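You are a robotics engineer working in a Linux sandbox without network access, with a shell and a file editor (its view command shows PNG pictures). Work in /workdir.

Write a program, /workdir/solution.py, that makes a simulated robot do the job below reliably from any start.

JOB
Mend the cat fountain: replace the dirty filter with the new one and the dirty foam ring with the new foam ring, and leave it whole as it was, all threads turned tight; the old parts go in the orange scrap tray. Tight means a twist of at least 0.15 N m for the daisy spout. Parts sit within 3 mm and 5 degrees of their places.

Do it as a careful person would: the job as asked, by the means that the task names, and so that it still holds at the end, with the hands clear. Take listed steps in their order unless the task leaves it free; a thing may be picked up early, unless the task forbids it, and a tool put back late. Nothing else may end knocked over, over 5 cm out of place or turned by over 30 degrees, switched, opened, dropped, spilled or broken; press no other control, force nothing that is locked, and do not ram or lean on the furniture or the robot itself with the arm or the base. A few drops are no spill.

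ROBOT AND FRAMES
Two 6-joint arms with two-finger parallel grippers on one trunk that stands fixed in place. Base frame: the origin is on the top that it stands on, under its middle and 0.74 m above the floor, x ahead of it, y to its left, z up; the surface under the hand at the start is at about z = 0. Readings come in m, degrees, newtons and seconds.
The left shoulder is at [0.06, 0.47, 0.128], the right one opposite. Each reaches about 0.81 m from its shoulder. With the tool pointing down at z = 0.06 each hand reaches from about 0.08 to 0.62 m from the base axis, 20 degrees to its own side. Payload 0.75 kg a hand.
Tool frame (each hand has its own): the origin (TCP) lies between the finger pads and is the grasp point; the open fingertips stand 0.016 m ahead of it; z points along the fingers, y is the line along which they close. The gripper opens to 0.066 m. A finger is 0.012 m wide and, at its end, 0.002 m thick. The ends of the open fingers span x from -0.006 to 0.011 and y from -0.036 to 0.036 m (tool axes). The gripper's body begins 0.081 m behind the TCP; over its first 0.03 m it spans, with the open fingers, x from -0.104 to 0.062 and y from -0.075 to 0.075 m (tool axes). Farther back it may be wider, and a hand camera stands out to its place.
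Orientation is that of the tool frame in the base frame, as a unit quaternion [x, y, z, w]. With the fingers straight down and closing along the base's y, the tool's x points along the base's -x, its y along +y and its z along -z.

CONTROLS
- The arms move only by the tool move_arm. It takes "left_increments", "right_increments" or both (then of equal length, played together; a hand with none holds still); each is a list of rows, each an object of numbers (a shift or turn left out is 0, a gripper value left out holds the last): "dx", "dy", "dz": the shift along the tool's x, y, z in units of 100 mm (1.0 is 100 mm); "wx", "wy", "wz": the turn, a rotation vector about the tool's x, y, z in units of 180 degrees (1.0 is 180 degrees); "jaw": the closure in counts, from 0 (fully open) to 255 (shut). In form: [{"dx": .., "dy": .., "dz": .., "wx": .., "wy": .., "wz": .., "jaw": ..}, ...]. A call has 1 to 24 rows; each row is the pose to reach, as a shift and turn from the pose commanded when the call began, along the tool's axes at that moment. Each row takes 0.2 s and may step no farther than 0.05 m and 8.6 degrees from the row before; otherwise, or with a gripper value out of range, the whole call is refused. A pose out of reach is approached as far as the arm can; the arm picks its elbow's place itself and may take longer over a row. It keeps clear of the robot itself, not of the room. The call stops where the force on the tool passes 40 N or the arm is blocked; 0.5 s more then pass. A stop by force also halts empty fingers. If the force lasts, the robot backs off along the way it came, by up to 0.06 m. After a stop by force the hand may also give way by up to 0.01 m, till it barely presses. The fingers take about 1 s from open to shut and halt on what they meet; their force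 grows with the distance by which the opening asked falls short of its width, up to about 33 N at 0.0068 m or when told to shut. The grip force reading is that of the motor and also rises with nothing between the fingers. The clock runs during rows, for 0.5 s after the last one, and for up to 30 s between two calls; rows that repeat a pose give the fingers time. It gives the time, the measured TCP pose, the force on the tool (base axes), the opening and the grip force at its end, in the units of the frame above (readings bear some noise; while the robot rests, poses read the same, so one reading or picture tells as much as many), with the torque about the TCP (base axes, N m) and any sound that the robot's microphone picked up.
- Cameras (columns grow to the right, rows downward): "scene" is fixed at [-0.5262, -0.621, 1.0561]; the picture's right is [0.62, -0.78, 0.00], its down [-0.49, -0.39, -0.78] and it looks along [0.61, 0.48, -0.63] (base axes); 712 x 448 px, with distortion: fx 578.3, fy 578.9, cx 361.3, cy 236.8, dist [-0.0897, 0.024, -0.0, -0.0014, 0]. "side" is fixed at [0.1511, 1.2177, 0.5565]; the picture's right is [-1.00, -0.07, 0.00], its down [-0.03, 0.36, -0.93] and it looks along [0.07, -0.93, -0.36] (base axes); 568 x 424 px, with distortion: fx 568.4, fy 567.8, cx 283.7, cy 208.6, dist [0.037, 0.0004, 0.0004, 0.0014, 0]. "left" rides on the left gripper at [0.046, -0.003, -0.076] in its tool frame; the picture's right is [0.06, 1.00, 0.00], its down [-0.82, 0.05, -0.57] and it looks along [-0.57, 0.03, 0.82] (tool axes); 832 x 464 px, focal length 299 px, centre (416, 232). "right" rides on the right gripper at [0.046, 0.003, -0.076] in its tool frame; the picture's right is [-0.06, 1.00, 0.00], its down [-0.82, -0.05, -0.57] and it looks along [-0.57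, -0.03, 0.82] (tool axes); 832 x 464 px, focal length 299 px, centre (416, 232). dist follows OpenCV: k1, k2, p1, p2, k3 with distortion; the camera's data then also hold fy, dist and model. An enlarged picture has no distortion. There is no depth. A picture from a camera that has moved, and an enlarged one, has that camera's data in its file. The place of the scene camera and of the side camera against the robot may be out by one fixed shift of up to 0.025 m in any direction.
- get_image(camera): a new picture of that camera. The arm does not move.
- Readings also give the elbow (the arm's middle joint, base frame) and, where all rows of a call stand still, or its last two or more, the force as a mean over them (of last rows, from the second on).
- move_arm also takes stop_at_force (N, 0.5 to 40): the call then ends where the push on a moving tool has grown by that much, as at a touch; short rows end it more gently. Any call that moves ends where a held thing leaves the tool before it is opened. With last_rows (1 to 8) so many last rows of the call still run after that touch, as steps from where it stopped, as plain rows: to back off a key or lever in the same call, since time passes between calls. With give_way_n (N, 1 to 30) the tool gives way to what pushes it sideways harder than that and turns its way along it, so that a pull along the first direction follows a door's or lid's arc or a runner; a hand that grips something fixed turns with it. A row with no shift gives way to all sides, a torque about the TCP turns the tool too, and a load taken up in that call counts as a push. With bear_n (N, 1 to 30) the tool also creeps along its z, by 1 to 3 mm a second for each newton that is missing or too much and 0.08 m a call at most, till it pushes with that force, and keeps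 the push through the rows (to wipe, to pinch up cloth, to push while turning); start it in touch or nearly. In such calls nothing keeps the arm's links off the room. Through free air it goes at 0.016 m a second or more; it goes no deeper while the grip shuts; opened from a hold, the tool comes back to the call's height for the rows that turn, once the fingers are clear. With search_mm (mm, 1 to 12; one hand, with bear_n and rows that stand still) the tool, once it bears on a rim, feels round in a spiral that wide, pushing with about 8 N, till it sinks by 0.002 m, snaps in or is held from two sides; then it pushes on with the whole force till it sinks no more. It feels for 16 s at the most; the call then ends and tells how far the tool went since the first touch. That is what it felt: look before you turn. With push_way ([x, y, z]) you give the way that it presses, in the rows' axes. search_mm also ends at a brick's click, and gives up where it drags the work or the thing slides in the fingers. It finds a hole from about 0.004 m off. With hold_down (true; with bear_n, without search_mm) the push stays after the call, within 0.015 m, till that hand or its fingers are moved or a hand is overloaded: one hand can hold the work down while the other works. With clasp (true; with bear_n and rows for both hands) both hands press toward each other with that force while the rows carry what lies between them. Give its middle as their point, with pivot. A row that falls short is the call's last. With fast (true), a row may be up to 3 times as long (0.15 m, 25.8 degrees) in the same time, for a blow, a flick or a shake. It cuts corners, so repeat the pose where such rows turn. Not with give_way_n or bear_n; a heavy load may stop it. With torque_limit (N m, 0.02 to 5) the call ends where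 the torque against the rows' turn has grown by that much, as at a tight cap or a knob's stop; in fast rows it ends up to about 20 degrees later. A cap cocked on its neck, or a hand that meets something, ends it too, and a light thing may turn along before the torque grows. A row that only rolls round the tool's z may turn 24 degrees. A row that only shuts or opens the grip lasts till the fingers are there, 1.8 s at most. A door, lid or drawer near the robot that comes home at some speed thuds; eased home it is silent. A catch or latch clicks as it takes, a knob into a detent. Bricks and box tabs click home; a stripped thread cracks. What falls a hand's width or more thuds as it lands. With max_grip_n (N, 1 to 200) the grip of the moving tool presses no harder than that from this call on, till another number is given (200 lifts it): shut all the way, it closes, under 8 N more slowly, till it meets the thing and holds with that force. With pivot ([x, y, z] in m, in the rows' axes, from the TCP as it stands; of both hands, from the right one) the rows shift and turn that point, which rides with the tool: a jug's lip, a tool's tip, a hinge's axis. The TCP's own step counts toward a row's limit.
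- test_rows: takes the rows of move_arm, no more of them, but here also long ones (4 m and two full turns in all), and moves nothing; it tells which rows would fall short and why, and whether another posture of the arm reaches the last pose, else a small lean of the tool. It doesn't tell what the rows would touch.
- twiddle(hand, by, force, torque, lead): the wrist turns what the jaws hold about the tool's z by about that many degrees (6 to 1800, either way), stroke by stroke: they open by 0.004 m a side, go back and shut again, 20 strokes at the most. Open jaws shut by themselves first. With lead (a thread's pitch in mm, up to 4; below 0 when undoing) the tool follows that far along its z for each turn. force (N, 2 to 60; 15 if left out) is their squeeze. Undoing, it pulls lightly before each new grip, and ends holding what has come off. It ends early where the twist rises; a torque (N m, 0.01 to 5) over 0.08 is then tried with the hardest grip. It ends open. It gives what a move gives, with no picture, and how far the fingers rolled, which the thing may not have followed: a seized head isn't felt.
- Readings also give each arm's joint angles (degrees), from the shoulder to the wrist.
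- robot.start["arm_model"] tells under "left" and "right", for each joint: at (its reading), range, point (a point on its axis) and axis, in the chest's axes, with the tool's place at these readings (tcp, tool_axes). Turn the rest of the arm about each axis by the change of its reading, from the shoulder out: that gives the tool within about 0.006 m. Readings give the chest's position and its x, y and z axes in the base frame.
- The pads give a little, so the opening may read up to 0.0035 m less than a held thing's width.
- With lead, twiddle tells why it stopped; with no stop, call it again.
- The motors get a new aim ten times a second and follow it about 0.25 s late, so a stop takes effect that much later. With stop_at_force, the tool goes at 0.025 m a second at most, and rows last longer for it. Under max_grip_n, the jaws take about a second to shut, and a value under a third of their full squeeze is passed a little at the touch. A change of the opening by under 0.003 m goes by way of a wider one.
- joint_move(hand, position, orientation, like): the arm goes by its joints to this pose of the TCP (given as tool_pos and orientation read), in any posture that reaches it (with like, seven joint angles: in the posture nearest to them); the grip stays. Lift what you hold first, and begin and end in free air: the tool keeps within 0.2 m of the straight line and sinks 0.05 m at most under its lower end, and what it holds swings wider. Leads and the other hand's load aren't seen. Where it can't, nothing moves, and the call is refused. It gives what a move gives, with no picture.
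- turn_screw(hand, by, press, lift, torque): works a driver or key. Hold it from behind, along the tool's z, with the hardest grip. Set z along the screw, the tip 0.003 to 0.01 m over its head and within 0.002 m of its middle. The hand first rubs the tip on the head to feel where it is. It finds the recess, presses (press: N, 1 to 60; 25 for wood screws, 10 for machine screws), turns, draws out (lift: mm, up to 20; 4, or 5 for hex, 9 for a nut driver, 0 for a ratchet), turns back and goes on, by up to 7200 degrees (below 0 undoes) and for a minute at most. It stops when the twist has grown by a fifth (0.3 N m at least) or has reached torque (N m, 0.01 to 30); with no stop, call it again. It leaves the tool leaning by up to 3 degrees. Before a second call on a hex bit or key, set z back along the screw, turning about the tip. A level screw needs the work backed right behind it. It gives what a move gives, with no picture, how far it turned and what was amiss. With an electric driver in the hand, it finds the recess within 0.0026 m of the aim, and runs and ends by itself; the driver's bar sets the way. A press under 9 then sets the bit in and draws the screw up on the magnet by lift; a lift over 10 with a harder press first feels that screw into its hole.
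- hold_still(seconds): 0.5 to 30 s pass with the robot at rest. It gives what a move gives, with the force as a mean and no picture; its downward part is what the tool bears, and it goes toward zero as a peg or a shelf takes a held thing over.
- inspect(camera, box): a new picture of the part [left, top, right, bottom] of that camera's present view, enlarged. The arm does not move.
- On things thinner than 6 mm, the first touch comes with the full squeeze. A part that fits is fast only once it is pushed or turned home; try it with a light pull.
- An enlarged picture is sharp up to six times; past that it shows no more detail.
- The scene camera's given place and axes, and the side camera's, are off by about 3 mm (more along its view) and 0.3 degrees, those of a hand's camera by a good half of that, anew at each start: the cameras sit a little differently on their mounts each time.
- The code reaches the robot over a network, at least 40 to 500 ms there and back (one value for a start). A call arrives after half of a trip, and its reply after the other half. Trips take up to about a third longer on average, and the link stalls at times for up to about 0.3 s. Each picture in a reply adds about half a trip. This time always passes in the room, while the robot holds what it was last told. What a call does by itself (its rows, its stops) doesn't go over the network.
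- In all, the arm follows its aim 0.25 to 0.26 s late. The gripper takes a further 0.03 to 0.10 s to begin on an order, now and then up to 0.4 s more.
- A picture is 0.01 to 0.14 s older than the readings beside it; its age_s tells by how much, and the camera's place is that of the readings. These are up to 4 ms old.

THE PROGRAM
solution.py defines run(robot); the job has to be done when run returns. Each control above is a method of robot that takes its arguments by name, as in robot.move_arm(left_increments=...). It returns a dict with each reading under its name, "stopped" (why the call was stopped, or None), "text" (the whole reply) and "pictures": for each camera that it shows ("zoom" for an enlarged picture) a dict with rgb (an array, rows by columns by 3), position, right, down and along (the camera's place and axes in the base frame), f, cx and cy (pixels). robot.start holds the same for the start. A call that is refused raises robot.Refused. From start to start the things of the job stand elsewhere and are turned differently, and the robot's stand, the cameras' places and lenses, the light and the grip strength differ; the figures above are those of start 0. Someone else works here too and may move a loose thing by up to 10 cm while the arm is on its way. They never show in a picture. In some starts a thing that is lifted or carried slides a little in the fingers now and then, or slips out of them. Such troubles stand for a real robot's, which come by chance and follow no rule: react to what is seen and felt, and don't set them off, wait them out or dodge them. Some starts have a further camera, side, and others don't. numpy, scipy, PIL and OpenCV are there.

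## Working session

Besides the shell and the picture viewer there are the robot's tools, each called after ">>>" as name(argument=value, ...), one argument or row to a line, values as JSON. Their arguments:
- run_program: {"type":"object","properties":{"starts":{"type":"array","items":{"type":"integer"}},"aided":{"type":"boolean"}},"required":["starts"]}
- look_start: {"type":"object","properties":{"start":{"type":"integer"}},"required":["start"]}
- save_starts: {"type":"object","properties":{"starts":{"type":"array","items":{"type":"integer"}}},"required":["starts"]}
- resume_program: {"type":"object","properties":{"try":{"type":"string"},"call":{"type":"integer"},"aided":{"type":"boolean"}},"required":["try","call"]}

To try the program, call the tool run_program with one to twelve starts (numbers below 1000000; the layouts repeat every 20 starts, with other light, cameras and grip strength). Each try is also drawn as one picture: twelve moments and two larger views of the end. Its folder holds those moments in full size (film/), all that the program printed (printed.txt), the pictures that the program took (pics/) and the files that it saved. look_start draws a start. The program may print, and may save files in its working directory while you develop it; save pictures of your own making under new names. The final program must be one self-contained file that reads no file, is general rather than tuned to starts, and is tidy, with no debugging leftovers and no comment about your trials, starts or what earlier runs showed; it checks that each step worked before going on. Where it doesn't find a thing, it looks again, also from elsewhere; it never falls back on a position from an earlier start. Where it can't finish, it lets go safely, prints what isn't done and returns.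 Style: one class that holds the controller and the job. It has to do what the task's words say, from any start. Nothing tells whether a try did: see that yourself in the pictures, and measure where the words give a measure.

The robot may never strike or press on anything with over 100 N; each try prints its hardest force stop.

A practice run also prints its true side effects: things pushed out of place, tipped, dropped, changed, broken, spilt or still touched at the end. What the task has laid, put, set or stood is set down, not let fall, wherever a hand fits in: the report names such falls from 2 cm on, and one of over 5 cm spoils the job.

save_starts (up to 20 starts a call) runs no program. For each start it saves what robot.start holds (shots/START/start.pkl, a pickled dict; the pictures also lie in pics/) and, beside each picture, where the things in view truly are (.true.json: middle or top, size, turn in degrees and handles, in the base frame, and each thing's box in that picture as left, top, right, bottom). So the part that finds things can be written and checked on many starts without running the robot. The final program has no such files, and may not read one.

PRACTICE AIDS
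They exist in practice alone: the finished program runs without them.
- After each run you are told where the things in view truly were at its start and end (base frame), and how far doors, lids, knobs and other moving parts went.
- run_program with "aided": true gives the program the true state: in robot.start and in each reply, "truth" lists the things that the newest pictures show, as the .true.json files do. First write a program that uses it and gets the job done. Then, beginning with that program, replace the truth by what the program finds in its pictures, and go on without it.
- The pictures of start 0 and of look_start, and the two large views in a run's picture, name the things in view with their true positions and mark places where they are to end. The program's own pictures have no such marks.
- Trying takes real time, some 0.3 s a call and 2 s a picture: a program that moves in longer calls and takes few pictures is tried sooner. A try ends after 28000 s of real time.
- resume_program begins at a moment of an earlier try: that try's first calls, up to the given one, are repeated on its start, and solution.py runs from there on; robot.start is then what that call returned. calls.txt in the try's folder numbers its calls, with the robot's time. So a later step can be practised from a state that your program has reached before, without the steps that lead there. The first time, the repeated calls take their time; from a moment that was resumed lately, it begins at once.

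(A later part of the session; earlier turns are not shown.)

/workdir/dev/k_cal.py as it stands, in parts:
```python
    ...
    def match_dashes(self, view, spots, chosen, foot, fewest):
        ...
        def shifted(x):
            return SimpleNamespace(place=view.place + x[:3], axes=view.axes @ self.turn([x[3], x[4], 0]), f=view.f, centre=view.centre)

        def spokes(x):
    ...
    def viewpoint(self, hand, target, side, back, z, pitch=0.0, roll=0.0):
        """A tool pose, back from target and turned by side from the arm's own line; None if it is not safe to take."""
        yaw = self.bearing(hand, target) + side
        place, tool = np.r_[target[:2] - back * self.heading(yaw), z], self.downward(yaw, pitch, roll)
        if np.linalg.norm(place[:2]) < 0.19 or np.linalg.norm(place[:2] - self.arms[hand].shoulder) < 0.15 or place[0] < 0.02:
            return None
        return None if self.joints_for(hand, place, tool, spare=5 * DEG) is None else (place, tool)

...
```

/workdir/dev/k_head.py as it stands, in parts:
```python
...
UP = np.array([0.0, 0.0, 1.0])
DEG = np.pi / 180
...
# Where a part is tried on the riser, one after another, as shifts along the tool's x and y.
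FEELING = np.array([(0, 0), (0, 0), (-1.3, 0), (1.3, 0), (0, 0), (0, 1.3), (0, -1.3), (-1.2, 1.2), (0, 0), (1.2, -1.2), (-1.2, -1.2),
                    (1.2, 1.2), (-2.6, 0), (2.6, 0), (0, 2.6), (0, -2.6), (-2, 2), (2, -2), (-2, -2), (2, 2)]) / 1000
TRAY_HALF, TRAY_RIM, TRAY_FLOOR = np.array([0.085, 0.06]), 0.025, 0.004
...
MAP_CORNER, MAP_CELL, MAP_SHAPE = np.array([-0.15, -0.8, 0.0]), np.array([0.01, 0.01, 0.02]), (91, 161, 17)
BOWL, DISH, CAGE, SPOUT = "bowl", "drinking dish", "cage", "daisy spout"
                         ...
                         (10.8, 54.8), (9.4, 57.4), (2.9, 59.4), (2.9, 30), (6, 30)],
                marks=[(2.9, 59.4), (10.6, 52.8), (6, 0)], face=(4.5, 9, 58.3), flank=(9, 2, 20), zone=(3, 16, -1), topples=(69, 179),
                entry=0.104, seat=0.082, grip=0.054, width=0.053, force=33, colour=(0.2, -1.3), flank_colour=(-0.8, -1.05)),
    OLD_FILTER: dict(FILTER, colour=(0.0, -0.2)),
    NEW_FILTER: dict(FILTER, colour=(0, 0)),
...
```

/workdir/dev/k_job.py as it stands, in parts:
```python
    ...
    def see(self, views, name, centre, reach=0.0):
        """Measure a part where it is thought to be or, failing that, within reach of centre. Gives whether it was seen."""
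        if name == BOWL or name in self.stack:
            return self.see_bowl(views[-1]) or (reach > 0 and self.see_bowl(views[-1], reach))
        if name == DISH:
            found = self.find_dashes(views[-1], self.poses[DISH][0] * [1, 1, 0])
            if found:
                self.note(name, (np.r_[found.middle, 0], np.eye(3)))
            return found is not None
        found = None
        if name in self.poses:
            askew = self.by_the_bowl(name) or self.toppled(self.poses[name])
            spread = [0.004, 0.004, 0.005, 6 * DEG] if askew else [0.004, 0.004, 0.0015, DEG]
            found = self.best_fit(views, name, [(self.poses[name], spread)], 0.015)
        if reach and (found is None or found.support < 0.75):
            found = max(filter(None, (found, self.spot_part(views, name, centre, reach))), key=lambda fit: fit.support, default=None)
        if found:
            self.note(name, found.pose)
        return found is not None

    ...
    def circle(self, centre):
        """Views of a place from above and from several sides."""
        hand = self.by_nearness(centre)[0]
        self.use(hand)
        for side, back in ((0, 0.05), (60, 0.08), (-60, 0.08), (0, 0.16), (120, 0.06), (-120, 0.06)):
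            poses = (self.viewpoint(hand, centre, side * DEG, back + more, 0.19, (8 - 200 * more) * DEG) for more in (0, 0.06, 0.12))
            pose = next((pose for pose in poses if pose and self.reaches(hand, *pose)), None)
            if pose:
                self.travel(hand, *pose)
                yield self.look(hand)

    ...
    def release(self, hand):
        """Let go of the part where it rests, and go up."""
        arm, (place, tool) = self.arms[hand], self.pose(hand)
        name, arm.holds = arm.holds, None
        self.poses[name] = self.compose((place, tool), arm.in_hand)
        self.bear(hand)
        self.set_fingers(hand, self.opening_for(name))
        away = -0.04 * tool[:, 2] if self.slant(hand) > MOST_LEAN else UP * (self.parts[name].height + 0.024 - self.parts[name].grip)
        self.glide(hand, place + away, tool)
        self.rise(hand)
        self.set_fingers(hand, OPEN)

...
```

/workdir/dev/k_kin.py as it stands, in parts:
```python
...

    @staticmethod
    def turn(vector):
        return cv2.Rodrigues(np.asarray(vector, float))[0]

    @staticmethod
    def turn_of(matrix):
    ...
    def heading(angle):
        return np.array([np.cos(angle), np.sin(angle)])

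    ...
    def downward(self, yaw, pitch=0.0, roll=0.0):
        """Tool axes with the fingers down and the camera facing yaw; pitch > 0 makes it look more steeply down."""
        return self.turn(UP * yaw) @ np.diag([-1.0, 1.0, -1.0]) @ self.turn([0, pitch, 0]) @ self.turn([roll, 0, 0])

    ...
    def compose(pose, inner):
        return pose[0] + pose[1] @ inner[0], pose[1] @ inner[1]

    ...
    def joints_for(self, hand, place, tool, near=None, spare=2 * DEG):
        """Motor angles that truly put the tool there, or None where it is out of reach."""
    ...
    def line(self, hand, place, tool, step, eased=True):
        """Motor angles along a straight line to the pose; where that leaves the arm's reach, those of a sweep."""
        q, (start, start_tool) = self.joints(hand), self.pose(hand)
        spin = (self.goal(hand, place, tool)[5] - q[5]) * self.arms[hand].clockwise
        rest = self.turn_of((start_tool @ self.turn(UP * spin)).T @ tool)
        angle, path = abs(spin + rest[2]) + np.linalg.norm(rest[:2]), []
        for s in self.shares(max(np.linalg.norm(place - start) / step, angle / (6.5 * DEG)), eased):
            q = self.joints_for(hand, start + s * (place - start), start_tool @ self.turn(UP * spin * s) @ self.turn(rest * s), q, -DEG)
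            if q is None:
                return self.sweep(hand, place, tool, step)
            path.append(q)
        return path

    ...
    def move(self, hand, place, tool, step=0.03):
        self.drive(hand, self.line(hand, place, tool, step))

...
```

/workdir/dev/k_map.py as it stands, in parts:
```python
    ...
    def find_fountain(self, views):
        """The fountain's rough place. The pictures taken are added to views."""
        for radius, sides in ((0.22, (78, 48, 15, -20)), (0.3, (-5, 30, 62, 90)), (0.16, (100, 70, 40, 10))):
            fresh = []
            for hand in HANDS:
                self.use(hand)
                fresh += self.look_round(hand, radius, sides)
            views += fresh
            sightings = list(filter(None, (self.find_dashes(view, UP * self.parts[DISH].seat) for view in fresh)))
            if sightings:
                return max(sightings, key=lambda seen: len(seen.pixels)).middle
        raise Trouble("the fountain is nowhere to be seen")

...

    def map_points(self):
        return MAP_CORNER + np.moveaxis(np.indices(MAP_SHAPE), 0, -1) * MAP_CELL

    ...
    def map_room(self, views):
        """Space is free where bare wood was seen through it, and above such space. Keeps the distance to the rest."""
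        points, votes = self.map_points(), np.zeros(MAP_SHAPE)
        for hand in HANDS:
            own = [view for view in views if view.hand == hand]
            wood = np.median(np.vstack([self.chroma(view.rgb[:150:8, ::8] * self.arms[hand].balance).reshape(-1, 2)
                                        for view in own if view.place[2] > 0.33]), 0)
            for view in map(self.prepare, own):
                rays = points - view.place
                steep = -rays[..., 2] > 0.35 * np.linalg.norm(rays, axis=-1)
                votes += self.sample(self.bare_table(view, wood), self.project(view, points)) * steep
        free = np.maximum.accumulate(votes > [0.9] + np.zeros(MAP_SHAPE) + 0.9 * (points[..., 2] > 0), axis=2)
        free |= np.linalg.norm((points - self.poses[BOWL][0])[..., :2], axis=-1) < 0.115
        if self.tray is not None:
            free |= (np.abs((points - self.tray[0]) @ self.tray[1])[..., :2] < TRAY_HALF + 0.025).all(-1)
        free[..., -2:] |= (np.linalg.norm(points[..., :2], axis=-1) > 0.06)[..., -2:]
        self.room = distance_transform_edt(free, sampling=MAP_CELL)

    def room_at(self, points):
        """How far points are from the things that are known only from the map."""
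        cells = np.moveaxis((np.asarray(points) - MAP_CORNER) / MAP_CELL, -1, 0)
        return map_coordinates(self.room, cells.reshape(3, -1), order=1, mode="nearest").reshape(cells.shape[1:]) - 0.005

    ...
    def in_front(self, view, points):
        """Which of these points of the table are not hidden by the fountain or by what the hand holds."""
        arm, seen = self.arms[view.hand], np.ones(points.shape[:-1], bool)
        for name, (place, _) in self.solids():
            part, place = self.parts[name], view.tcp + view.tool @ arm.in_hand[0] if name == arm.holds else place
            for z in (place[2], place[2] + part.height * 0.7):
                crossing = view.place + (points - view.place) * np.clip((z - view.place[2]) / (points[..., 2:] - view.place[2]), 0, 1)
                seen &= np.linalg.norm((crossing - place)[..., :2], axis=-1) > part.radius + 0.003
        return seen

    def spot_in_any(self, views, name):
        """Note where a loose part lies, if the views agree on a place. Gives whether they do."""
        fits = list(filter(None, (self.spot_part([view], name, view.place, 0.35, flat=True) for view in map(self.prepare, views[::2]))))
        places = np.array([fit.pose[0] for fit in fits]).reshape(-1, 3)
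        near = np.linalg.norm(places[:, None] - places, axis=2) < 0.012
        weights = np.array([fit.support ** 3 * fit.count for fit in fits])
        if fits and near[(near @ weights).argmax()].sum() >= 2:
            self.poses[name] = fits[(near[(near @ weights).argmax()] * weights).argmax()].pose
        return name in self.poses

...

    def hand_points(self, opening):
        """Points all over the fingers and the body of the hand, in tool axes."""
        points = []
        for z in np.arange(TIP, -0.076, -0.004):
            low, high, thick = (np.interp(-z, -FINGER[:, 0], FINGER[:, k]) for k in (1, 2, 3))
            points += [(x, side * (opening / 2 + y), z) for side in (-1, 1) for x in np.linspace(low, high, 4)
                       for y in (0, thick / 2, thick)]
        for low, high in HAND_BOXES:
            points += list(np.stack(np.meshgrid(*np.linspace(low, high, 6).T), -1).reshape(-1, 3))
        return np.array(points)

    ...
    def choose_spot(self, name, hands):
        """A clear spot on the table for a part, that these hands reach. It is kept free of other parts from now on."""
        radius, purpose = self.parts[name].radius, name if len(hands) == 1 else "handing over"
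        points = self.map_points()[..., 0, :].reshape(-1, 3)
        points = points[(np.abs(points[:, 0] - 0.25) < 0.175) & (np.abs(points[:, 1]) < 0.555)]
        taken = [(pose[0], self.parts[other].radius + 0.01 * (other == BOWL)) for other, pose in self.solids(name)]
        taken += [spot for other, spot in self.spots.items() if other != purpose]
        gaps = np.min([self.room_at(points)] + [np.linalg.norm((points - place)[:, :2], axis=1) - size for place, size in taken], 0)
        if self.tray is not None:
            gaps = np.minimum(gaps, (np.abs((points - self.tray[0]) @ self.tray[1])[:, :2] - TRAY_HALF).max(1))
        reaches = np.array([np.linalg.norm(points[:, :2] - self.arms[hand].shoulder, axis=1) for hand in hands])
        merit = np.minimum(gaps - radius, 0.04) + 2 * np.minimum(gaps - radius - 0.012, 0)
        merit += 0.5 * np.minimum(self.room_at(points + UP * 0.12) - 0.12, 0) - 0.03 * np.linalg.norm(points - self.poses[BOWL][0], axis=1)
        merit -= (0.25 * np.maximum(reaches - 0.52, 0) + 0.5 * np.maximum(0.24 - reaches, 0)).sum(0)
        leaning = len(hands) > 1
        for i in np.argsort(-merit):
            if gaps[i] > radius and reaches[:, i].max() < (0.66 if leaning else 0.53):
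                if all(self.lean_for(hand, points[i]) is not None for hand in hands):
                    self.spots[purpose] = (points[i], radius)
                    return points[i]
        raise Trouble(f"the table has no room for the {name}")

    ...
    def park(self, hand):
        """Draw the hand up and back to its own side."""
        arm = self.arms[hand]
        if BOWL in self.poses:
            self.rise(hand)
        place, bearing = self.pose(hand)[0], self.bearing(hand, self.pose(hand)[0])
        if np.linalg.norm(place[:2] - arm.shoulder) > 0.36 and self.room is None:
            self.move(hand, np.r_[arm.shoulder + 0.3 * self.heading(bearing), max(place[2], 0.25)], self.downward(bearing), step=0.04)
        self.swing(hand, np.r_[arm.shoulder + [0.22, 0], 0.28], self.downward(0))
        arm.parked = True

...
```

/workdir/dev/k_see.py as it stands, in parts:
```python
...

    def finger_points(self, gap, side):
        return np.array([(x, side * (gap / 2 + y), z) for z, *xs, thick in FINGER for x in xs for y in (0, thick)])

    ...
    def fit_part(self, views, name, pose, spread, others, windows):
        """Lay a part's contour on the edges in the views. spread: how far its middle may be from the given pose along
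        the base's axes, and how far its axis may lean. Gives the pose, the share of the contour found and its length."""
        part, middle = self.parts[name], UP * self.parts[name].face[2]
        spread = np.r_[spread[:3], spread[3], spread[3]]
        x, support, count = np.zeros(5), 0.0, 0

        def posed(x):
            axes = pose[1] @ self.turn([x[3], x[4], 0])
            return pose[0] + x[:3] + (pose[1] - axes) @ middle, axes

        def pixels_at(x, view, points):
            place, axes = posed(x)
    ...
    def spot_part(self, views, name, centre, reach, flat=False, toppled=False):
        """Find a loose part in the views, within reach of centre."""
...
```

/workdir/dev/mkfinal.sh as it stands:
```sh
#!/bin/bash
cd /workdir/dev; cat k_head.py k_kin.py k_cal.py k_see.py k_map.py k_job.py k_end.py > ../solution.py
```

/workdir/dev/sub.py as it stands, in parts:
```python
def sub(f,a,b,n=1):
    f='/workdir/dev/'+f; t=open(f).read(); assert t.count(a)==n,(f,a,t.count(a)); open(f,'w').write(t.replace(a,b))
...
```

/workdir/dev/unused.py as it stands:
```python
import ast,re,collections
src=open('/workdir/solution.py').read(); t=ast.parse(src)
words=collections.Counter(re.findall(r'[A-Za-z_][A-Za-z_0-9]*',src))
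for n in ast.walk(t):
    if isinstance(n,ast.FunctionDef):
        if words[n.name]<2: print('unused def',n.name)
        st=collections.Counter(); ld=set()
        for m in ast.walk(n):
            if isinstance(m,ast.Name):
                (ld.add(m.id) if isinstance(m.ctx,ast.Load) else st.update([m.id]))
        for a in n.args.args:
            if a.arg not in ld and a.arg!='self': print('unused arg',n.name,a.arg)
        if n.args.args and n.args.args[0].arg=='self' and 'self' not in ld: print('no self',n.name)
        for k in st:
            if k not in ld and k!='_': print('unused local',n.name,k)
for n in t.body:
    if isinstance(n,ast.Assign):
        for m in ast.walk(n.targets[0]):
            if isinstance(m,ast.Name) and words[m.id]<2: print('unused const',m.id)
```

```bash
cd /workdir/dev; grep -l "\.wrap(" dbg.py x13.py x19.py x20.py; cat > p7.py <<'E'
from sub import *
sub('k_kin.py','''    @staticmethod
    def wrap(angle):
        return (angle + np.pi) % (2 * np.pi) - np.pi

''','')
sub('k_see.py','    def finger_points(self, gap, side):','    @staticmethod\n    def finger_points(gap, side):')
sub('k_map.py','    def map_points(self):','    @staticmethod\n    def map_points():')
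sub('k_map.py','    def hand_points(self, opening):','    @staticmethod\n    def hand_points(opening):')
sub('k_see.py','        part, middle = self.parts[name], UP * self.parts[name].face[2]\n','        middle = UP * self.parts[name].face[2]\n')
sub('k_map.py','            views += fresh\n','            views.extend(fresh)\n')
sub('k_kin.py','''            q = self.joints_for(hand, start + s * (place - start), start_tool @ self.turn(UP * spin * s) @ self.turn(rest * s), q, -DEG)
''','''            axes = start_tool @ self.turn(UP * spin * s) @ self.turn(rest * s)
            q = self.joints_for(hand, start + s * (place - start), axes, q, -DEG)
''')
sub('k_cal.py','''            return SimpleNamespace(place=view.place + x[:3], axes=view.axes @ self.turn([x[3], x[4], 0]), f=view.f, centre=view.centre)
''','''            axes = view.axes @ self.turn([x[3], x[4], 0])
            return SimpleNamespace(place=view.place + x[:3], axes=axes, f=view.f, centre=view.centre)
''')
sub('k_map.py','''                crossing = view.place + (points - view.place) * np.clip((z - view.place[2]) / (points[..., 2:] - view.place[2]), 0, 1)
''','''                rays = points - view.place
                crossing = view.place + rays * np.clip((z - view.place[2]) / rays[..., 2:], 0, 1)
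''')
sub('k_map.py','''        fits = list(filter(None, (self.spot_part([view], name, view.place, 0.35, flat=True) for view in map(self.prepare, views[::2]))))
''','''        fits = [self.spot_part([view], name, view.place, 0.35, flat=True) for view in map(self.prepare, views[::2])]
        fits = [fit for fit in fits if fit]
''')
sub('k_map.py','''        merit += 0.5 * np.minimum(self.room_at(points + UP * 0.12) - 0.12, 0) - 0.03 * np.linalg.norm(points - self.poses[BOWL][0], axis=1)
''','''        merit += 0.5 * np.minimum(self.room_at(points + UP * 0.12) - 0.12, 0)
        merit -= 0.03 * np.linalg.norm(points - self.poses[BOWL][0], axis=1)
''')
sub('k_map.py','''            self.move(hand, np.r_[arm.shoulder + 0.3 * self.heading(bearing), max(place[2], 0.25)], self.downward(bearing), step=0.04)
''','''            nearer = np.r_[arm.shoulder + 0.3 * self.heading(bearing), max(place[2], 0.25)]
            self.move(hand, nearer, self.downward(bearing), step=0.04)
''')
sub('k_map.py','votes > [0.9] + np.zeros(MAP_SHAPE) + 0.9 * (points[..., 2] > 0)','votes > 0.9 + 0.9 * (points[..., 2] > 0)')
sub('k_head.py','''FEELING = np.array([(0, 0), (0, 0), (-1.3, 0), (1.3, 0), (0, 0), (0, 1.3), (0, -1.3), (-1.2, 1.2), (0, 0), (1.2, -1.2), (-1.2, -1.2),
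                    (1.2, 1.2), (-2.6, 0)''','''FEELING = np.array([(0, 0), (0, 0), (-1.3, 0), (1.3, 0), (0, 0), (0, 1.3), (0, -1.3), (-1.2, 1.2), (0, 0), (1.2, -1.2),
                    (-1.2, -1.2), (1.2, 1.2), (-2.6, 0)''')
sub('k_head.py','''                marks=[(2.9, 59.4), (10.6, 52.8), (6, 0)], face=(4.5, 9, 58.3), flank=(9, 2, 20), zone=(3, 16, -1), topples=(69, 179),
                entry=0.104, seat=0.082, grip=0.054, width=0.053, force=33, colour=(0.2, -1.3), flank_colour=(-0.8, -1.05)),''','''                marks=[(2.9, 59.4), (10.6, 52.8), (6, 0)], face=(4.5, 9, 58.3), flank=(9, 2, 20), zone=(3, 16, -1),
                topples=(69, 179), entry=0.104, seat=0.082, grip=0.054, width=0.053, force=33,
                colour=(0.2, -1.3), flank_colour=(-0.8, -1.05)),''')
sub('k_job.py','''            found = max(filter(None, (found, self.spot_part(views, name, centre, reach))), key=lambda fit: fit.support, default=None)
''','''            fits = filter(None, (found, self.spot_part(views, name, centre, reach)))
            found = max(fits, key=lambda fit: fit.support, default=None)
''')
sub('k_job.py','''            poses = (self.viewpoint(hand, centre, side * DEG, back + more, 0.19, (8 - 200 * more) * DEG) for more in (0, 0.06, 0.12))
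''','''            poses = (self.viewpoint(hand, centre, side * DEG, back + more, 0.19, (8 - 200 * more) * DEG)
                     for more in (0, 0.06, 0.12))
''')
sub('k_job.py','''        name, arm.holds = arm.holds, None
        self.poses[name] = self.compose((place, tool), arm.in_hand)''','''        name, part, arm.holds = arm.holds, self.parts[arm.holds], None
        self.poses[name] = self.compose((place, tool), arm.in_hand)''')
sub('k_job.py','UP * (self.parts[name].height + 0.024 - self.parts[name].grip)','UP * (part.height + 0.024 - part.grip)')
E
python p7.py; ./mkfinal.sh; python unused.py; awk 'length>132' ../solution.py; cd ..; python -c "import solution"; for f in head kin cal see map job; do cp dev/k_$f.py dev/v6_$f.py; done; cat dev/dbg.py; cat dev/x13.py
```

```text
unused def __init__
import pickle, sys, glob, os, copy
import numpy as np, cv2
from types import SimpleNamespace
np.set_printoptions(precision=4,suppress=True,linewidth=200)
LOG=None
def log(*a):
    global LOG
    if LOG is None: LOG=open('dbg.txt','a',buffering=1)
    print(*a,file=LOG)
def make(Base):
    class Dbg(Base):
        def __init__(s,robot,resume=None):
            s.truths={}; s.views=[]
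            if resume:
                d=pickle.load(open(resume,'rb')); Base.__init__(s,SimpleNamespace(start=pickle.load(open('/workdir/shots/0/start.pkl','rb')))); s.__dict__.update(d); s.robot=robot; s.views=[]; s.parts={n:s.new_part(**f) for n,f in Base.__init__.__globals__['PARTS'].items()}
                if 'left_tool_pos' in robot.start: s.state=robot.start
            else:
                s.ncall=0; Base.__init__(s,robot)
            s.take(robot.start)
        def take(s,r):
            for t in r.get('truth') or []: s.truths[t['name']+('' if 'centre' in t else ' top')]=t
        def call(s,control,**kw):
            r=Base.call(s,control,**kw); s.ncall+=1; s.take(r)
            h=kw.get('hand') or ('left' if 'left_increments' in kw else 'right' if 'right_increments' in kw else None)
            ex={k:v for k,v in r.items() if k not in('text','pictures','truth','time_s','taken') and not k.startswith(('left_','right_','chest','left joints','right joints')) and v is not None}
            short={k:(len(v) if k.endswith('increments') else v) for k,v in kw.items()}
            if h and control!='test_rows':
                p,R=s.pose(h); tilt=np.degrees(R[:2,2])
                log(f'#{s.ncall} t={r["time_s"]:.0f}',control,short,'p',np.round(p*1e3,1),'tilt',tilt.round(1),'yaw %.0f'%np.degrees(s.yaw(h)),'F',r[h+'_ft_force'],'Mz',r[h+'_moment'][2],'gap %.1f'%(r[h+'_finger_gap']*1e3),r[h+'_gripper_force'],ex or '')
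            elif control=='hold_still' and getattr(s,'loose',None) and s.truths and kw['seconds']>1:
                r2=s.robot.get_image(camera=s.loose[0]); s.ncall+=1; s.take(r2); b=s.truths['cat fountain']; t=s.truths[s.loose[1]]; p,R=s.pose(s.loose[0])
                log('  % bowl',b['centre'],b.get('tilt'),b.get('yaw'),'ring',t['centre'],t.get('tilt'),'in',(R.T@(t['centre']-p)*1e3).round(),'z %.1f gap %.1f'%(p[2]*1e3,s.gap(s.loose[0])*1e3),r[s.loose[0]+'_ft_force'][2])
            elif control not in('get_image','test_rows'): log(f'#{s.ncall}',control,short,ex or '')
            return r
        def send(s,h,commands,**o):
            q0=s.joints(h); r=Base.send(s,h,commands,**o); a=s.arms[h]
            pickle.dump((s.ncall,h,q0,a.command,s.joints(h),a.bias,a.play,s.state[h+'_ft_force'],s.state[h+'_moment'],len(commands),a.holds,r),open('dyn.pkl','ab')); return r
        def snapshot(s,hand):
            v=Base.snapshot(s,hand); v.n=s.ncall; v.truth=copy.deepcopy(s.truths); s.keep(v); log(f'#{s.ncall} look',hand); return v
        def fit_arm(s,h,S):
            r=Base.fit_arm(s,h,S); log('   fit',h,len(S),len(S[-1].pixels),'%.2f'%r[0],r[1]); return r
        def keep(s,v):
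            os.makedirs('v',exist_ok=True); d=dict(v.__dict__); d.pop('rgb'); pickle.dump(d,open(f'v/{v.n:03d}.pkl','wb')); cv2.imwrite(f'v/{v.n:03d}.png',v.rgb[:,:,::-1],[cv2.IMWRITE_PNG_COMPRESSION,1])
        def checkpoint(s,tag=''):
            d={k:v for k,v in s.__dict__.items() if k not in('robot','views','parts')}; d['state']={k:v for k,v in s.state.items() if k!='pictures'}; d['room']=None if s.room is None else s.room.astype(np.float32)
            pickle.dump(d,open(f'ck{s.ncall}.pkl','wb')); log('CHECKPOINT',s.ncall,tag)
        def tell(s,*names):
            for n in names:
                t=s.truths.get(n); log('   truth',n,t and {k:t[k] for k in('centre','size','yaw','tilt','foot_top_z') if k in t})
        def zoom(s,cam,point,r,tag):
            from lib0 import project
            p=s.call('get_image',camera=cam)['pictures'][cam]; u=project(p,np.array(point,float))[0]; k=p['f']*r/np.linalg.norm(point-p['position'])
            H,W=p['rgb'].shape[:2]; box=[int(max(0,u[0]-k*W/H)),int(max(0,u[1]-k)),int(min(W,u[0]+k*W/H)),int(min(H,u[1]+k))]
            z=s.call('inspect',camera=cam,box=box)['pictures']['zoom']; cv2.imwrite(f'z_{tag}.png',z['rgb'][:,:,::-1]); return z
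        TN={'bowl':'cat fountain','cage':'filter cage'}
        def true(s,n):
            t=s.truths.get(s.TN.get(n,n)); return None if t is None else np.r_[t['centre'][:2],t['foot_top_z'][0]]
        def cmp(s,n,tag=''):
            t=s.true(n); T=s.truths.get(s.TN.get(n,n),{})
            if n in s.poses: log('  ~',tag,n,(s.poses[n][0]*1e3).round(1),'lean %.1f'%np.degrees(s.lean_of(s.poses[n])),'err',None if t is None else ((s.poses[n][0]-t)*1e3).round(1),'true tilt',T.get('tilt'),'yaw',T.get('yaw'))
        def best_fit(s,views,name,guesses,reach):
            f=Base.best_fit(s,views,name,guesses,reach)
            if f or len(guesses)<5: log('  fit',name,len(views),len(guesses),f and ('sup %.2f n %d like %.2f'%(f.support,f.count,f.likeness),(f.pose[0]*1e3).round(1).tolist(),'%.1f'%np.degrees(s.lean_of(f.pose))))
            return f
        def find_dashes(s,v,level):
            f=Base.find_dashes(s,v,level)
            if s.main: log('  dashes',f and (len(f.pixels),(f.pose[0]*1e3).round(1).tolist(),'%.1f'%np.degrees(s.lean_of(f.pose))))
            return f
        def see(s,views,name,*a):
            r=Base.see(s,views,name,*a); s.cmp(name,'see %s'%r); return r
        def see_held(s,h):
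            v=Base.see_held(s,h); a=s.arms[h]; s.cmp(a.holds,'held'); log('  in_hand',(a.in_hand[0]*1e3).round(1),np.degrees(a.in_hand[1][:2,2]).round(1)); return v
        def see_tray(s,views):
            r=Base.see_tray(s,views); t=s.truths.get('orange scrap tray',{}); log('  ~ tray',r,s.tray and (s.tray[0],round(np.degrees(s.angle_of(s.tray[1][:,0])))),t.get('centre'),t.get('yaw')); return r
        def glide(s,h,place,tool,**k):
            r=Base.glide(s,h,place,tool,**k); log('  glide',r,((s.pose(h)[0]-place)*1e3).round(1)); return r
        def lower(s,*a):
            r=Base.lower(s,*a); log('  LOWER %.1f'%(r*1e3)); return r
        def easiest(s,hand,name,opening,choices):
            i=Base.easiest(s,hand,name,opening,choices); p,R=choices[i][:2]; log('  easiest',hand,name,(p*1e3).round(),'yaw %.0f'%np.degrees(s.angle_of(R[:,1])-np.pi/2),'z',R[:,2].round(2),'crowd %.2f'%s.crowding(name,s.hand_points(opening),p,R)); return i
        def ease_out(s,h,n):
            s.loose=(h,n); log('@ LOOSE',n,f'#{s.ncall}')
            try: Base.ease_out(s,h,n)
            finally: s.loose=None
        def pull(s,h):
            r=Base.pull(s,h); log('  % pull',r); return r
        def seated(s,v,n,*a):
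            r=Base.seated(s,v,n,*a); log('  SEATED' if r else '@ NOT SEATED',n); return r
        def look(s,h):
            v=Base.look(s,h)
            if getattr(s,'loose',None) and s.truths:
                b=s.truths['cat fountain']; r=s.truths[s.loose[1]]; d=np.array(r['centre'])-b['centre']
                log('  % bowl',b['centre'],b.get('tilt'),b.get('yaw'),'ring',r['centre'],r.get('tilt'),r.get('yaw'),'r %.0f'%(np.hypot(*d[:2])*1e3),'tcp',(s.pose(h)[0]*1e3).round(1),'gap %.1f'%(s.gap(h)*1e3))
            return v
        def free_hands(s):
            import traceback; log('@ RETRY'); Base.free_hands(s)
    for n in('approach','pick','set_down','slip_on','recover','steady_bowl','search','screw','unscrew','tighten','release','find_tray'):
        def w(s,*a,_n=n,_f=getattr(Base,n),**k):
            log('>',_n,*[x for x in a if isinstance(x,str)],f't={s.state["time_s"]:.0f}')
            try: return _f(s,*a,**k)
            except Exception as e:
                if not getattr(e,'told',0): log('@ TROUBLE in',_n,f'#{s.ncall}',repr(e)); e.told=1
                raise
        setattr(Dbg,n,w)
    return Dbg
def run(robot):
    import time, traceback
    resume=open('/workdir/dev/resume.txt').read().split() if robot.start['time_s']>1 else None
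    s=Dbg(robot,resume and resume[0]); first=getattr(s,'next_step',0); last=int(resume[1]) if resume and len(resume)>1 else 99
    for i,(what,step,*args) in enumerate(s.steps()):
        if i<first or i>last: continue
        log('@ STEP',i,what,f'#{s.ncall} t={s.state["time_s"]:.0f} cpu={time.process_time():.0f} {time.strftime("%H:%M")}')
        try: s.attempt(step,*args)
        except Exception as e:
            log('@ FAILED',traceback.format_exc()); print('failed',what,repr(e)); return
        s.next_step=i+1; s.checkpoint(what)
    s.withdraw()
    log('@ DONE',s.state['time_s'],time.process_time())
    for n in ('cat fountain','daisy spout','drinking dish','filter cage','new filter','new foam ring','dirty filter','dirty foam ring'): s.tell(n)
```

>>> run_program(
  starts=[400,401,402,403,404,405,406,407,408,409,410,411],
)

```text
start 400: the program ran to its end; ended at 1272 s after 773 calls; force stops 0; side effects: none; picture: runs/043_start400/film.png
truly, at the start (base frame, m): cat fountain middle [0.22, 0.212, 0.047], turned -108.0 degrees; new filter middle [0.217, 0.347, 0.007], turned -94.0 degrees; drinking dish middle [0.22, 0.212, 0.084], turned -108.0 degrees; daisy spout middle [0.22, 0.212, 0.111], turned -108.0 degrees; orange scrap tray top [0.279, -0.038, 0.004], turned 95.0 degrees; watering can middle [0.64, -0.41, 0.106], turned -90.0 degrees; leaflet middle [0.535, 0.13, 0.133], turned -108.0 degrees; small scrubbing brush middle [0.629, 0.553, 0.042], turned -75.0 degrees
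truly, at the end (base frame, m): cat fountain middle [0.221, 0.21, 0.047], turned -113.0 degrees; new filter middle [0.222, 0.21, 0.055], turned -71.0 degrees; drinking dish middle [0.221, 0.21, 0.084], turned -113.0 degrees; daisy spout middle [0.221, 0.21, 0.111], turned 94.0 degrees; dirty filter middle [0.272, -0.005, 0.011], turned -98.0 degrees; dirty foam ring middle [0.28, -0.07, 0.013], turned -136.0 degrees; orange scrap tray top [0.279, -0.038, 0.004], turned 95.0 degrees; watering can middle [0.64, -0.41, 0.106], turned -90.0 degrees; small scrubbing brush middle [0.629, 0.553, 0.042], turned -75.0 degrees
The fountain is mended and the old parts are in the tray.

start 401: the program ran to its end; ended at 1240 s after 772 calls; force stops 0; side effects: none; picture: runs/043_start401/film.png
truly, at the start (base frame, m): cat fountain middle [0.243, 0.106, 0.047], turned -42.0 degrees; new filter middle [0.208, 0.252, 0.007], turned -87.0 degrees; drinking dish middle [0.243, 0.106, 0.084], turned -42.0 degrees; daisy spout middle [0.243, 0.106, 0.111], turned -42.0 degrees; orange scrap tray top [0.31, -0.26, 0.004], turned -90.0 degrees; orange scrap tray middle [0.31, -0.26, 0.013], turned -90.0 degrees; watering can middle [0.69, -0.46, 0.106], turned -90.0 degrees; leaflet middle [0.541, 0.133, 0.133], turned -80.0 degrees
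truly, at the end (base frame, m): cat fountain middle [0.247, 0.108, 0.047], turned -42.0 degrees; new filter middle [0.247, 0.107, 0.055], turned -61.0 degrees; drinking dish middle [0.247, 0.109, 0.084], turned -47.0 degrees; daisy spout middle [0.247, 0.108, 0.111], turned 179.0 degrees; dirty filter middle [0.317, -0.225, 0.011], turned -30.0 degrees; dirty foam ring middle [0.313, -0.293, 0.013], turned -23.0 degrees; orange scrap tray top [0.31, -0.26, 0.004], turned -90.0 degrees; orange scrap tray middle [0.31, -0.26, 0.013], turned -90.0 degrees
The fountain is mended and the old parts are in the tray.

start 402: the program ran to its end; ended at 1427 s after 1071 calls; force stops 0; side effects: none; picture: runs/043_start402/film.png
truly, at the start (base frame, m): cat fountain middle [0.257, -0.133, 0.047], turned 51.0 degrees; new foam ring middle [0.139, -0.084, 0.009], turned 96.0 degrees; new filter middle [0.146, -0.185, 0.007], turned 96.0 degrees; drinking dish middle [0.257, -0.133, 0.084], turned 51.0 degrees; daisy spout middle [0.257, -0.133, 0.111], turned 51.0 degrees; orange scrap tray top [0.119, 0.163, 0.004], turned -160.0 degrees
truly, at the end (base frame, m): cat fountain middle [0.258, -0.132, 0.047], turned 49.0 degrees; new foam ring middle [0.258, -0.132, 0.039], turned -116.0 degrees; new filter middle [0.258, -0.132, 0.055], turned 115.0 degrees; filter cage middle [0.258, -0.132, 0.057], turned 48.0 degrees; drinking dish middle [0.258, -0.132, 0.084], turned 49.0 degrees; daisy spout middle [0.258, -0.132, 0.111], turned -95.0 degrees; dirty filter middle [0.148, 0.172, 0.011], turned -39.0 degrees; dirty foam ring middle [0.085, 0.147, 0.013], turned -39.0 degrees; orange scrap tray top [0.119, 0.163, 0.004], turned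 -160.0 degrees; orange scrap tray middle [0.119, 0.163, 0.013], turned -160.0 degrees
Trying again: the fountain is not where it was.
Trying again: the drinking dish does not sit in its place.
Trying again: the drinking dish does not sit in its place.
The fountain is mended and the old parts are in the tray.

start 403: the program ran to its end; ended at 1217 s after 830 calls; force stops 0; side effects: none; picture: runs/043_start403/film.png
truly, at the start (base frame, m): cat fountain middle [0.238, 0.094, 0.047], turned -87.0 degrees; new foam ring middle [0.075, 0.19, 0.009], turned -86.0 degrees; new filter middle [0.068, 0.29, 0.007], turned -86.0 degrees; drinking dish middle [0.238, 0.094, 0.084], turned -87.0 degrees; daisy spout middle [0.238, 0.094, 0.111], turned -87.0 degrees; orange scrap tray top [0.21, -0.26, 0.004], turned -90.0 degrees; leaflet middle [0.54, 0.017, 0.133], turned -102.0 degrees; orange scrap tray middle [0.21, -0.26, 0.013], turned -90.0 degrees; small scrubbing brush middle [0.579, 0.503, 0.042], turned -75.0 degrees
truly, at the end (base frame, m): cat fountain middle [0.233, 0.094, 0.047], turned -88.0 degrees; new foam ring middle [0.233, 0.095, 0.039], turned -58.0 degrees; new filter middle [0.233, 0.094, 0.055], turned -67.0 degrees; drinking dish middle [0.233, 0.094, 0.084], turned -83.0 degrees; daisy spout middle [0.233, 0.094, 0.111], turned 114.0 degrees; dirty filter middle [0.211, -0.228, 0.011], turned -111.0 degrees; dirty foam ring middle [0.214, -0.297, 0.013], turned -67.0 degrees; orange scrap tray top [0.21, -0.26, 0.004], turned -90.0 degrees; orange scrap tray middle [0.21, -0.26, 0.013], turned -90.0 degrees; watering can middle [0.59, -0.46, 0.106], turned -90.0 degrees; small scrubbing brush middle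 [0.579, 0.503, 0.042], turned -75.0 degrees
Trying again: the new foam ring is no longer under the hand.
Trying again: the drinking dish has left the left hand.
The fountain is mended and the old parts are in the tray.

start 404: the program ran to its end; ended at 1152 s after 860 calls; force stops 0; side effects: none; picture: runs/043_start404/film.png
truly, at the start (base frame, m): cat fountain middle [0.279, 0.091, 0.047], turned -132.0 degrees; new foam ring middle [0.138, 0.267, 0.009], turned 177.0 degrees; new filter middle [0.232, 0.272, 0.007], turned -105.0 degrees; drinking dish middle [0.279, 0.091, 0.084], turned -132.0 degrees; daisy spout middle [0.279, 0.091, 0.111], turned -132.0 degrees; orange scrap tray top [0.21, -0.26, 0.004], turned -90.0 degrees; leaflet middle [0.561, 0.075, 0.133], turned -85.0 degrees; orange scrap tray middle [0.21, -0.26, 0.013], turned -90.0 degrees
truly, at the end (base frame, m): cat fountain middle [0.281, 0.092, 0.047], turned -131.0 degrees; new foam ring middle [0.281, 0.091, 0.039], turned -169.0 degrees; new filter middle [0.28, 0.092, 0.055], turned -149.0 degrees; drinking dish middle [0.281, 0.092, 0.084], turned -131.0 degrees; daisy spout middle [0.281, 0.092, 0.111], turned 85.0 degrees; dirty filter middle [0.214, -0.224, 0.011], turned -106.0 degrees; dirty foam ring middle [0.213, -0.295, 0.013], turned -96.0 degrees; orange scrap tray top [0.21, -0.26, 0.004], turned -90.0 degrees; orange scrap tray middle [0.21, -0.26, 0.013], turned -90.0 degrees; watering can middle [0.59, -0.46, 0.106], turned -90.0 degrees; small scrubbing brush middle [0.579, 0.503, 0.042], turned -75.0 degrees
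The fountain is mended and the old parts are in the tray.

start 405: the program ran to its end; ended at 1134 s after 869 calls; force stops 0; side effects: none; picture: runs/043_start405/film.png
truly, at the start (base frame, m): cat fountain middle [0.288, 0.165, 0.047], turned -103.0 degrees; new filter middle [0.219, 0.271, 0.007], turned -86.0 degrees; drinking dish middle [0.288, 0.165, 0.084], turned -103.0 degrees; daisy spout middle [0.288, 0.165, 0.111], turned -103.0 degrees; orange scrap tray top [0.21, -0.26, 0.004], turned -90.0 degrees; leaflet middle [0.549, 0.034, 0.133], turned -89.0 degrees; orange scrap tray middle [0.21, -0.26, 0.013], turned -90.0 degrees
truly, at the end (base frame, m): cat fountain middle [0.289, 0.17, 0.047], turned -100.0 degrees; new filter middle [0.289, 0.17, 0.055], turned -88.0 degrees; drinking dish middle [0.289, 0.17, 0.084], turned -100.0 degrees; daisy spout middle [0.289, 0.17, 0.111], turned 110.0 degrees; dirty filter middle [0.215, -0.225, 0.011], turned -119.0 degrees; dirty foam ring middle [0.216, -0.293, 0.013], turned -50.0 degrees; orange scrap tray top [0.21, -0.26, 0.004], turned -90.0 degrees; orange scrap tray middle [0.21, -0.26, 0.013], turned -90.0 degrees; watering can middle [0.59, -0.46, 0.106], turned -90.0 degrees; small scrubbing brush middle [0.579, 0.503, 0.042], turned -75.0 degrees
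Trying again: the dirty filter is no longer under the hand.
The fountain is mended and the old parts are in the tray.

start 406: the program ran to its end; ended at 1180 s after 819 calls; force stops 0; side effects: none; picture: runs/043_start406/film.png
truly, at the start (base frame, m): cat fountain middle [0.195, 0.025, 0.047], turned -37.0 degrees; new foam ring middle [0.125, 0.18, 0.009], turned -112.0 degrees; new filter middle [0.156, 0.236, 0.007], turned -89.0 degrees; drinking dish middle [0.195, 0.025, 0.084], turned -37.0 degrees; daisy spout middle [0.195, 0.025, 0.111], turned -37.0 degrees; orange scrap tray top [0.21, -0.26, 0.004], turned -90.0 degrees; leaflet middle [0.486, -0.015, 0.133], turned -77.0 degrees; orange scrap tray middle [0.21, -0.26, 0.013], turned -90.0 degrees
truly, at the end (base frame, m): cat fountain middle [0.191, 0.033, 0.047], turned -41.0 degrees; new foam ring middle [0.191, 0.034, 0.039], turned -76.0 degrees; new filter middle [0.191, 0.033, 0.055], turned -62.0 degrees; drinking dish middle [0.191, 0.034, 0.084], turned -40.0 degrees; daisy spout middle [0.191, 0.033, 0.111], turned 166.0 degrees; dirty filter middle [0.214, -0.226, 0.011], turned -57.0 degrees; dirty foam ring middle [0.213, -0.293, 0.013], turned -167.0 degrees; orange scrap tray top [0.21, -0.259, 0.004], turned -90.0 degrees; orange scrap tray middle [0.21, -0.259, 0.013], turned -90.0 degrees; watering can middle [0.59, -0.46, 0.106], turned -90.0 degrees; small scrubbing brush middle [0.579, 0.503, 0.042], turned -75.0 degrees
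The fountain is mended and the old parts are in the tray.

start 407: the program ran to its end; ended at 1011 s after 793 calls; force stops 0; side effects: none; picture: runs/043_start407/film.png
truly, at the start (base frame, m): cat fountain middle [0.198, 0.106, 0.047], turned -129.0 degrees; new foam ring middle [0.233, 0.244, 0.009], turned -89.0 degrees; new filter middle [0.231, 0.344, 0.007], turned -89.0 degrees; drinking dish middle [0.198, 0.106, 0.084], turned -129.0 degrees; daisy spout middle [0.198, 0.106, 0.111], turned -129.0 degrees; orange scrap tray top [0.21, -0.21, 0.004], turned -90.0 degrees; watering can middle [0.59, -0.41, 0.106], turned -90.0 degrees; leaflet middle [0.466, 0.162, 0.133], turned -86.0 degrees; small scrubbing brush middle [0.579, 0.553, 0.042], turned -75.0 degrees; orange scrap tray middle [0.21, -0.21, 0.013], turned -90.0 degrees
truly, at the end (base frame, m): cat fountain middle [0.199, 0.107, 0.047], turned -124.0 degrees; new foam ring middle [0.2, 0.107, 0.039], turned -27.0 degrees; new filter middle [0.199, 0.107, 0.055], turned -48.0 degrees; drinking dish middle [0.199, 0.106, 0.084], turned -124.0 degrees; daisy spout middle [0.199, 0.107, 0.111], turned 77.0 degrees; dirty filter middle [0.21, -0.174, 0.011], turned -114.0 degrees; dirty foam ring middle [0.21, -0.24, 0.013], turned -115.0 degrees; orange scrap tray top [0.211, -0.207, 0.004], turned -91.0 degrees; watering can middle [0.59, -0.41, 0.106], turned -90.0 degrees; orange scrap tray middle [0.211, -0.207, 0.013], turned -91.0 degrees; small scrubbing brush middle [0.579, 0.553, 0.042], turned -75.0 degrees; leaflet middle [0.466, 0.162, 0.133], turned -86.0 degrees
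The fountain is mended and the old parts are in the tray.

start 408: the program ran to its end; ended at 1780 s after 1016 calls; force stops 0; side effects: none; picture: runs/043_start408/film.png
truly, at the start (base frame, m): cat fountain middle [0.186, 0.092, 0.047], turned -65.0 degrees; new foam ring middle [0.097, 0.083, 0.017], turned -101.0 degrees; new filter middle [0.092, 0.184, 0.007], turned -88.0 degrees; drinking dish middle [0.186, 0.092, 0.084], turned -65.0 degrees; daisy spout middle [0.186, 0.092, 0.111], turned -65.0 degrees; orange scrap tray top [0.31, -0.116, 0.004], turned -178.0 degrees; watering can middle [0.59, -0.56, 0.106], turned -90.0 degrees; small scrubbing brush middle [0.579, 0.403, 0.042], turned -75.0 degrees; leaflet middle [0.573, -0.157, 0.133], turned -93.0 degrees; orange scrap tray middle [0.31, -0.116, 0.013], turned -178.0 degrees
truly, at the end (base frame, m): cat fountain middle [0.185, 0.107, 0.047], turned -50.0 degrees; drinking dish middle [0.186, 0.106, 0.084], turned -64.0 degrees; daisy spout middle [0.185, 0.107, 0.111], turned 159.0 degrees; dirty filter middle [0.279, -0.114, 0.011], turned -143.0 degrees; dirty foam ring middle [0.347, -0.117, 0.013], turned -143.0 degrees; orange scrap tray top [0.31, -0.116, 0.004], turned -178.0 degrees; watering can middle [0.59, -0.56, 0.106], turned -90.0 degrees; small scrubbing brush middle [0.579, 0.403, 0.042], turned -75.0 degrees; orange scrap tray middle [0.31, -0.116, 0.013], turned -178.0 degrees
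Trying again: the left hand met something (stopped in row 1 (left hand): the held thing left the tool; the commanded pose is now the measured one).
The fountain is mended and the old parts are in the tray.

start 409: the program ran to its end; ended at 1089 s after 860 calls; force stops 0; side effects: none; picture: runs/043_start409/film.png
truly, at the start (base frame, m): cat fountain middle [0.147, 0.183, 0.047], turned -67.0 degrees; drinking dish middle [0.147, 0.183, 0.084], turned -67.0 degrees; daisy spout middle [0.147, 0.183, 0.111], turned -67.0 degrees; orange scrap tray top [0.196, -0.126, 0.004], turned -156.0 degrees; watering can middle [0.49, -0.51, 0.106], turned -90.0 degrees; small scrubbing brush middle [0.479, 0.453, 0.042], turned -75.0 degrees; orange scrap tray middle [0.196, -0.126, 0.013], turned -156.0 degrees
truly, at the end (base frame, m): cat fountain middle [0.149, 0.178, 0.047], turned -70.0 degrees; drinking dish middle [0.15, 0.177, 0.084], turned -66.0 degrees; daisy spout middle [0.149, 0.178, 0.111], turned 152.0 degrees; dirty filter middle [0.224, -0.112, 0.011], turned -12.0 degrees; dirty foam ring middle [0.162, -0.139, 0.013], turned -98.0 degrees; orange scrap tray top [0.196, -0.126, 0.004], turned -156.0 degrees; watering can middle [0.49, -0.51, 0.106], turned -90.0 degrees; small scrubbing brush middle [0.479, 0.453, 0.042], turned -75.0 degrees; orange scrap tray middle [0.196, -0.126, 0.013], turned -156.0 degrees
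Trying again: the fingers cannot get round the new foam ring.
The fountain is mended and the old parts are in the tray.

start 410: the program ran to its end; ended at 1034 s after 769 calls; force stops 0; side effects: none; picture: runs/043_start410/film.png
truly, at the start (base frame, m): cat fountain middle [0.328, -0.033, 0.047], turned -101.0 degrees; new foam ring middle [0.192, 0.166, 0.009], turned -98.0 degrees; new filter middle [0.205, 0.265, 0.007], turned -98.0 degrees; drinking dish middle [0.328, -0.033, 0.084], turned -101.0 degrees; daisy spout middle [0.328, -0.033, 0.111], turned -101.0 degrees; orange scrap tray top [0.26, -0.26, 0.004], turned -90.0 degrees; orange scrap tray middle [0.26, -0.26, 0.013], turned -90.0 degrees; leaflet middle [0.593, 0.085, 0.133], turned -93.0 degrees
truly, at the end (base frame, m): cat fountain middle [0.327, -0.037, 0.047], turned -101.0 degrees; new foam ring middle [0.327, -0.037, 0.039], turned -76.0 degrees; new filter middle [0.327, -0.037, 0.055], turned -108.0 degrees; filter cage middle [0.327, -0.037, 0.057], turned -103.0 degrees; drinking dish middle [0.328, -0.037, 0.084], turned -106.0 degrees; daisy spout middle [0.327, -0.037, 0.111], turned 37.0 degrees; dirty filter middle [0.267, -0.227, 0.011], turned -75.0 degrees; dirty foam ring middle [0.264, -0.295, 0.013], turned -71.0 degrees; orange scrap tray top [0.26, -0.26, 0.004], turned -90.0 degrees; orange scrap tray middle [0.26, -0.26, 0.013], turned -90.0 degrees; watering can middle [0.64, -0.46, 0.106], turned -90.0 degrees; small scrubbing brush middle [0.629, 0.503, 0.042], turned -75.0 degrees
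The fountain is mended and the old parts are in the tray.

start 411: the program ran to its end; ended at 1045 s after 766 calls; force stops 0; side effects: none; picture: runs/043_start411/film.png
truly, at the start (base frame, m): cat fountain middle [0.252, 0.061, 0.047], turned -104.0 degrees; new foam ring middle [0.103, 0.21, 0.009], turned -71.0 degrees; new filter middle [0.171, 0.244, 0.007], turned -86.0 degrees; drinking dish middle [0.252, 0.061, 0.084], turned -104.0 degrees; daisy spout middle [0.252, 0.061, 0.111], turned -104.0 degrees; orange scrap tray top [0.16, -0.26, 0.004], turned -90.0 degrees; leaflet middle [0.507, -0.021, 0.133], turned -83.0 degrees; orange scrap tray middle [0.16, -0.26, 0.013], turned -90.0 degrees
truly, at the end (base frame, m): cat fountain middle [0.248, 0.062, 0.047], turned -105.0 degrees; new foam ring middle [0.248, 0.062, 0.039], turned -16.0 degrees; new filter middle [0.248, 0.062, 0.055], turned -58.0 degrees; drinking dish middle [0.248, 0.062, 0.084], turned -106.0 degrees; daisy spout middle [0.248, 0.062, 0.111], turned 118.0 degrees; dirty filter middle [0.169, -0.227, 0.011], turned -123.0 degrees; dirty foam ring middle [0.17, -0.296, 0.013], turned -52.0 degrees; orange scrap tray top [0.165, -0.262, 0.004], turned -90.0 degrees; watering can middle [0.54, -0.46, 0.106], turned -90.0 degrees; orange scrap tray middle [0.165, -0.262, 0.013], turned -90.0 degrees; small scrubbing brush middle [0.529, 0.503, 0.042], turned -75.0 degrees
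The fountain is mended and the old parts are in the tray.
```

```bash
cd /workdir; cp solution.py dev/fallback_043.py; ls runs/043_start402 runs/043_start402/film; ls runs/043_start402/pics | wc -l; ls runs/043_start402/pics | head -5; head -5 runs/043_start402/calls.txt | cut -c1-200; cat dev/sheet.py
```

```text
runs/043_start402:
calls.txt
film
film.png
pics
printed.txt
solution.py

runs/043_start402/film:
00_0s.png
01_51s.png
02_89s.png
03_157s.png
04_221s.png
05_345s.png
06_475s.png
07_696s.png
08_813s.png
09_1001s.png
10_1174s.png
11_1427s.png
260
000_left.json
000_left.png
000_right.json
000_right.png
000_scene.json
1 2.1 s move_arm
2 2.9 s move_arm
3 6.6 s move_arm
4 6.7 s get_image
5 8.9 s move_arm
import sys,cv2,numpy as np,glob
def sheet(files,out,cols=3,w=660):
    ims=[]
    for f in files:
        i=cv2.imread(f); h=int(w*464/832); s=min(w/i.shape[1],h/i.shape[0]); i=cv2.resize(i,None,fx=s,fy=s,interpolation=cv2.INTER_AREA)
        t=np.zeros((h,w,3),np.uint8); t[:min(h,i.shape[0]),:min(w,i.shape[1])]=i[:h,:w]
        cv2.putText(t,f.split('/')[-1][:-4],(5,h-8),0,0.6,(0,255,255),2); ims.append(t)
    while len(ims)%cols: ims.append(ims[0]*0)
    cv2.imwrite(out,np.vstack([np.hstack(ims[i:i+cols]) for i in range(0,len(ims),cols)]))
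if __name__=='__main__':
    sheet(sys.argv[3:],'/workdir/my/f.png',int(sys.argv[1]),int(sys.argv[2]))
```

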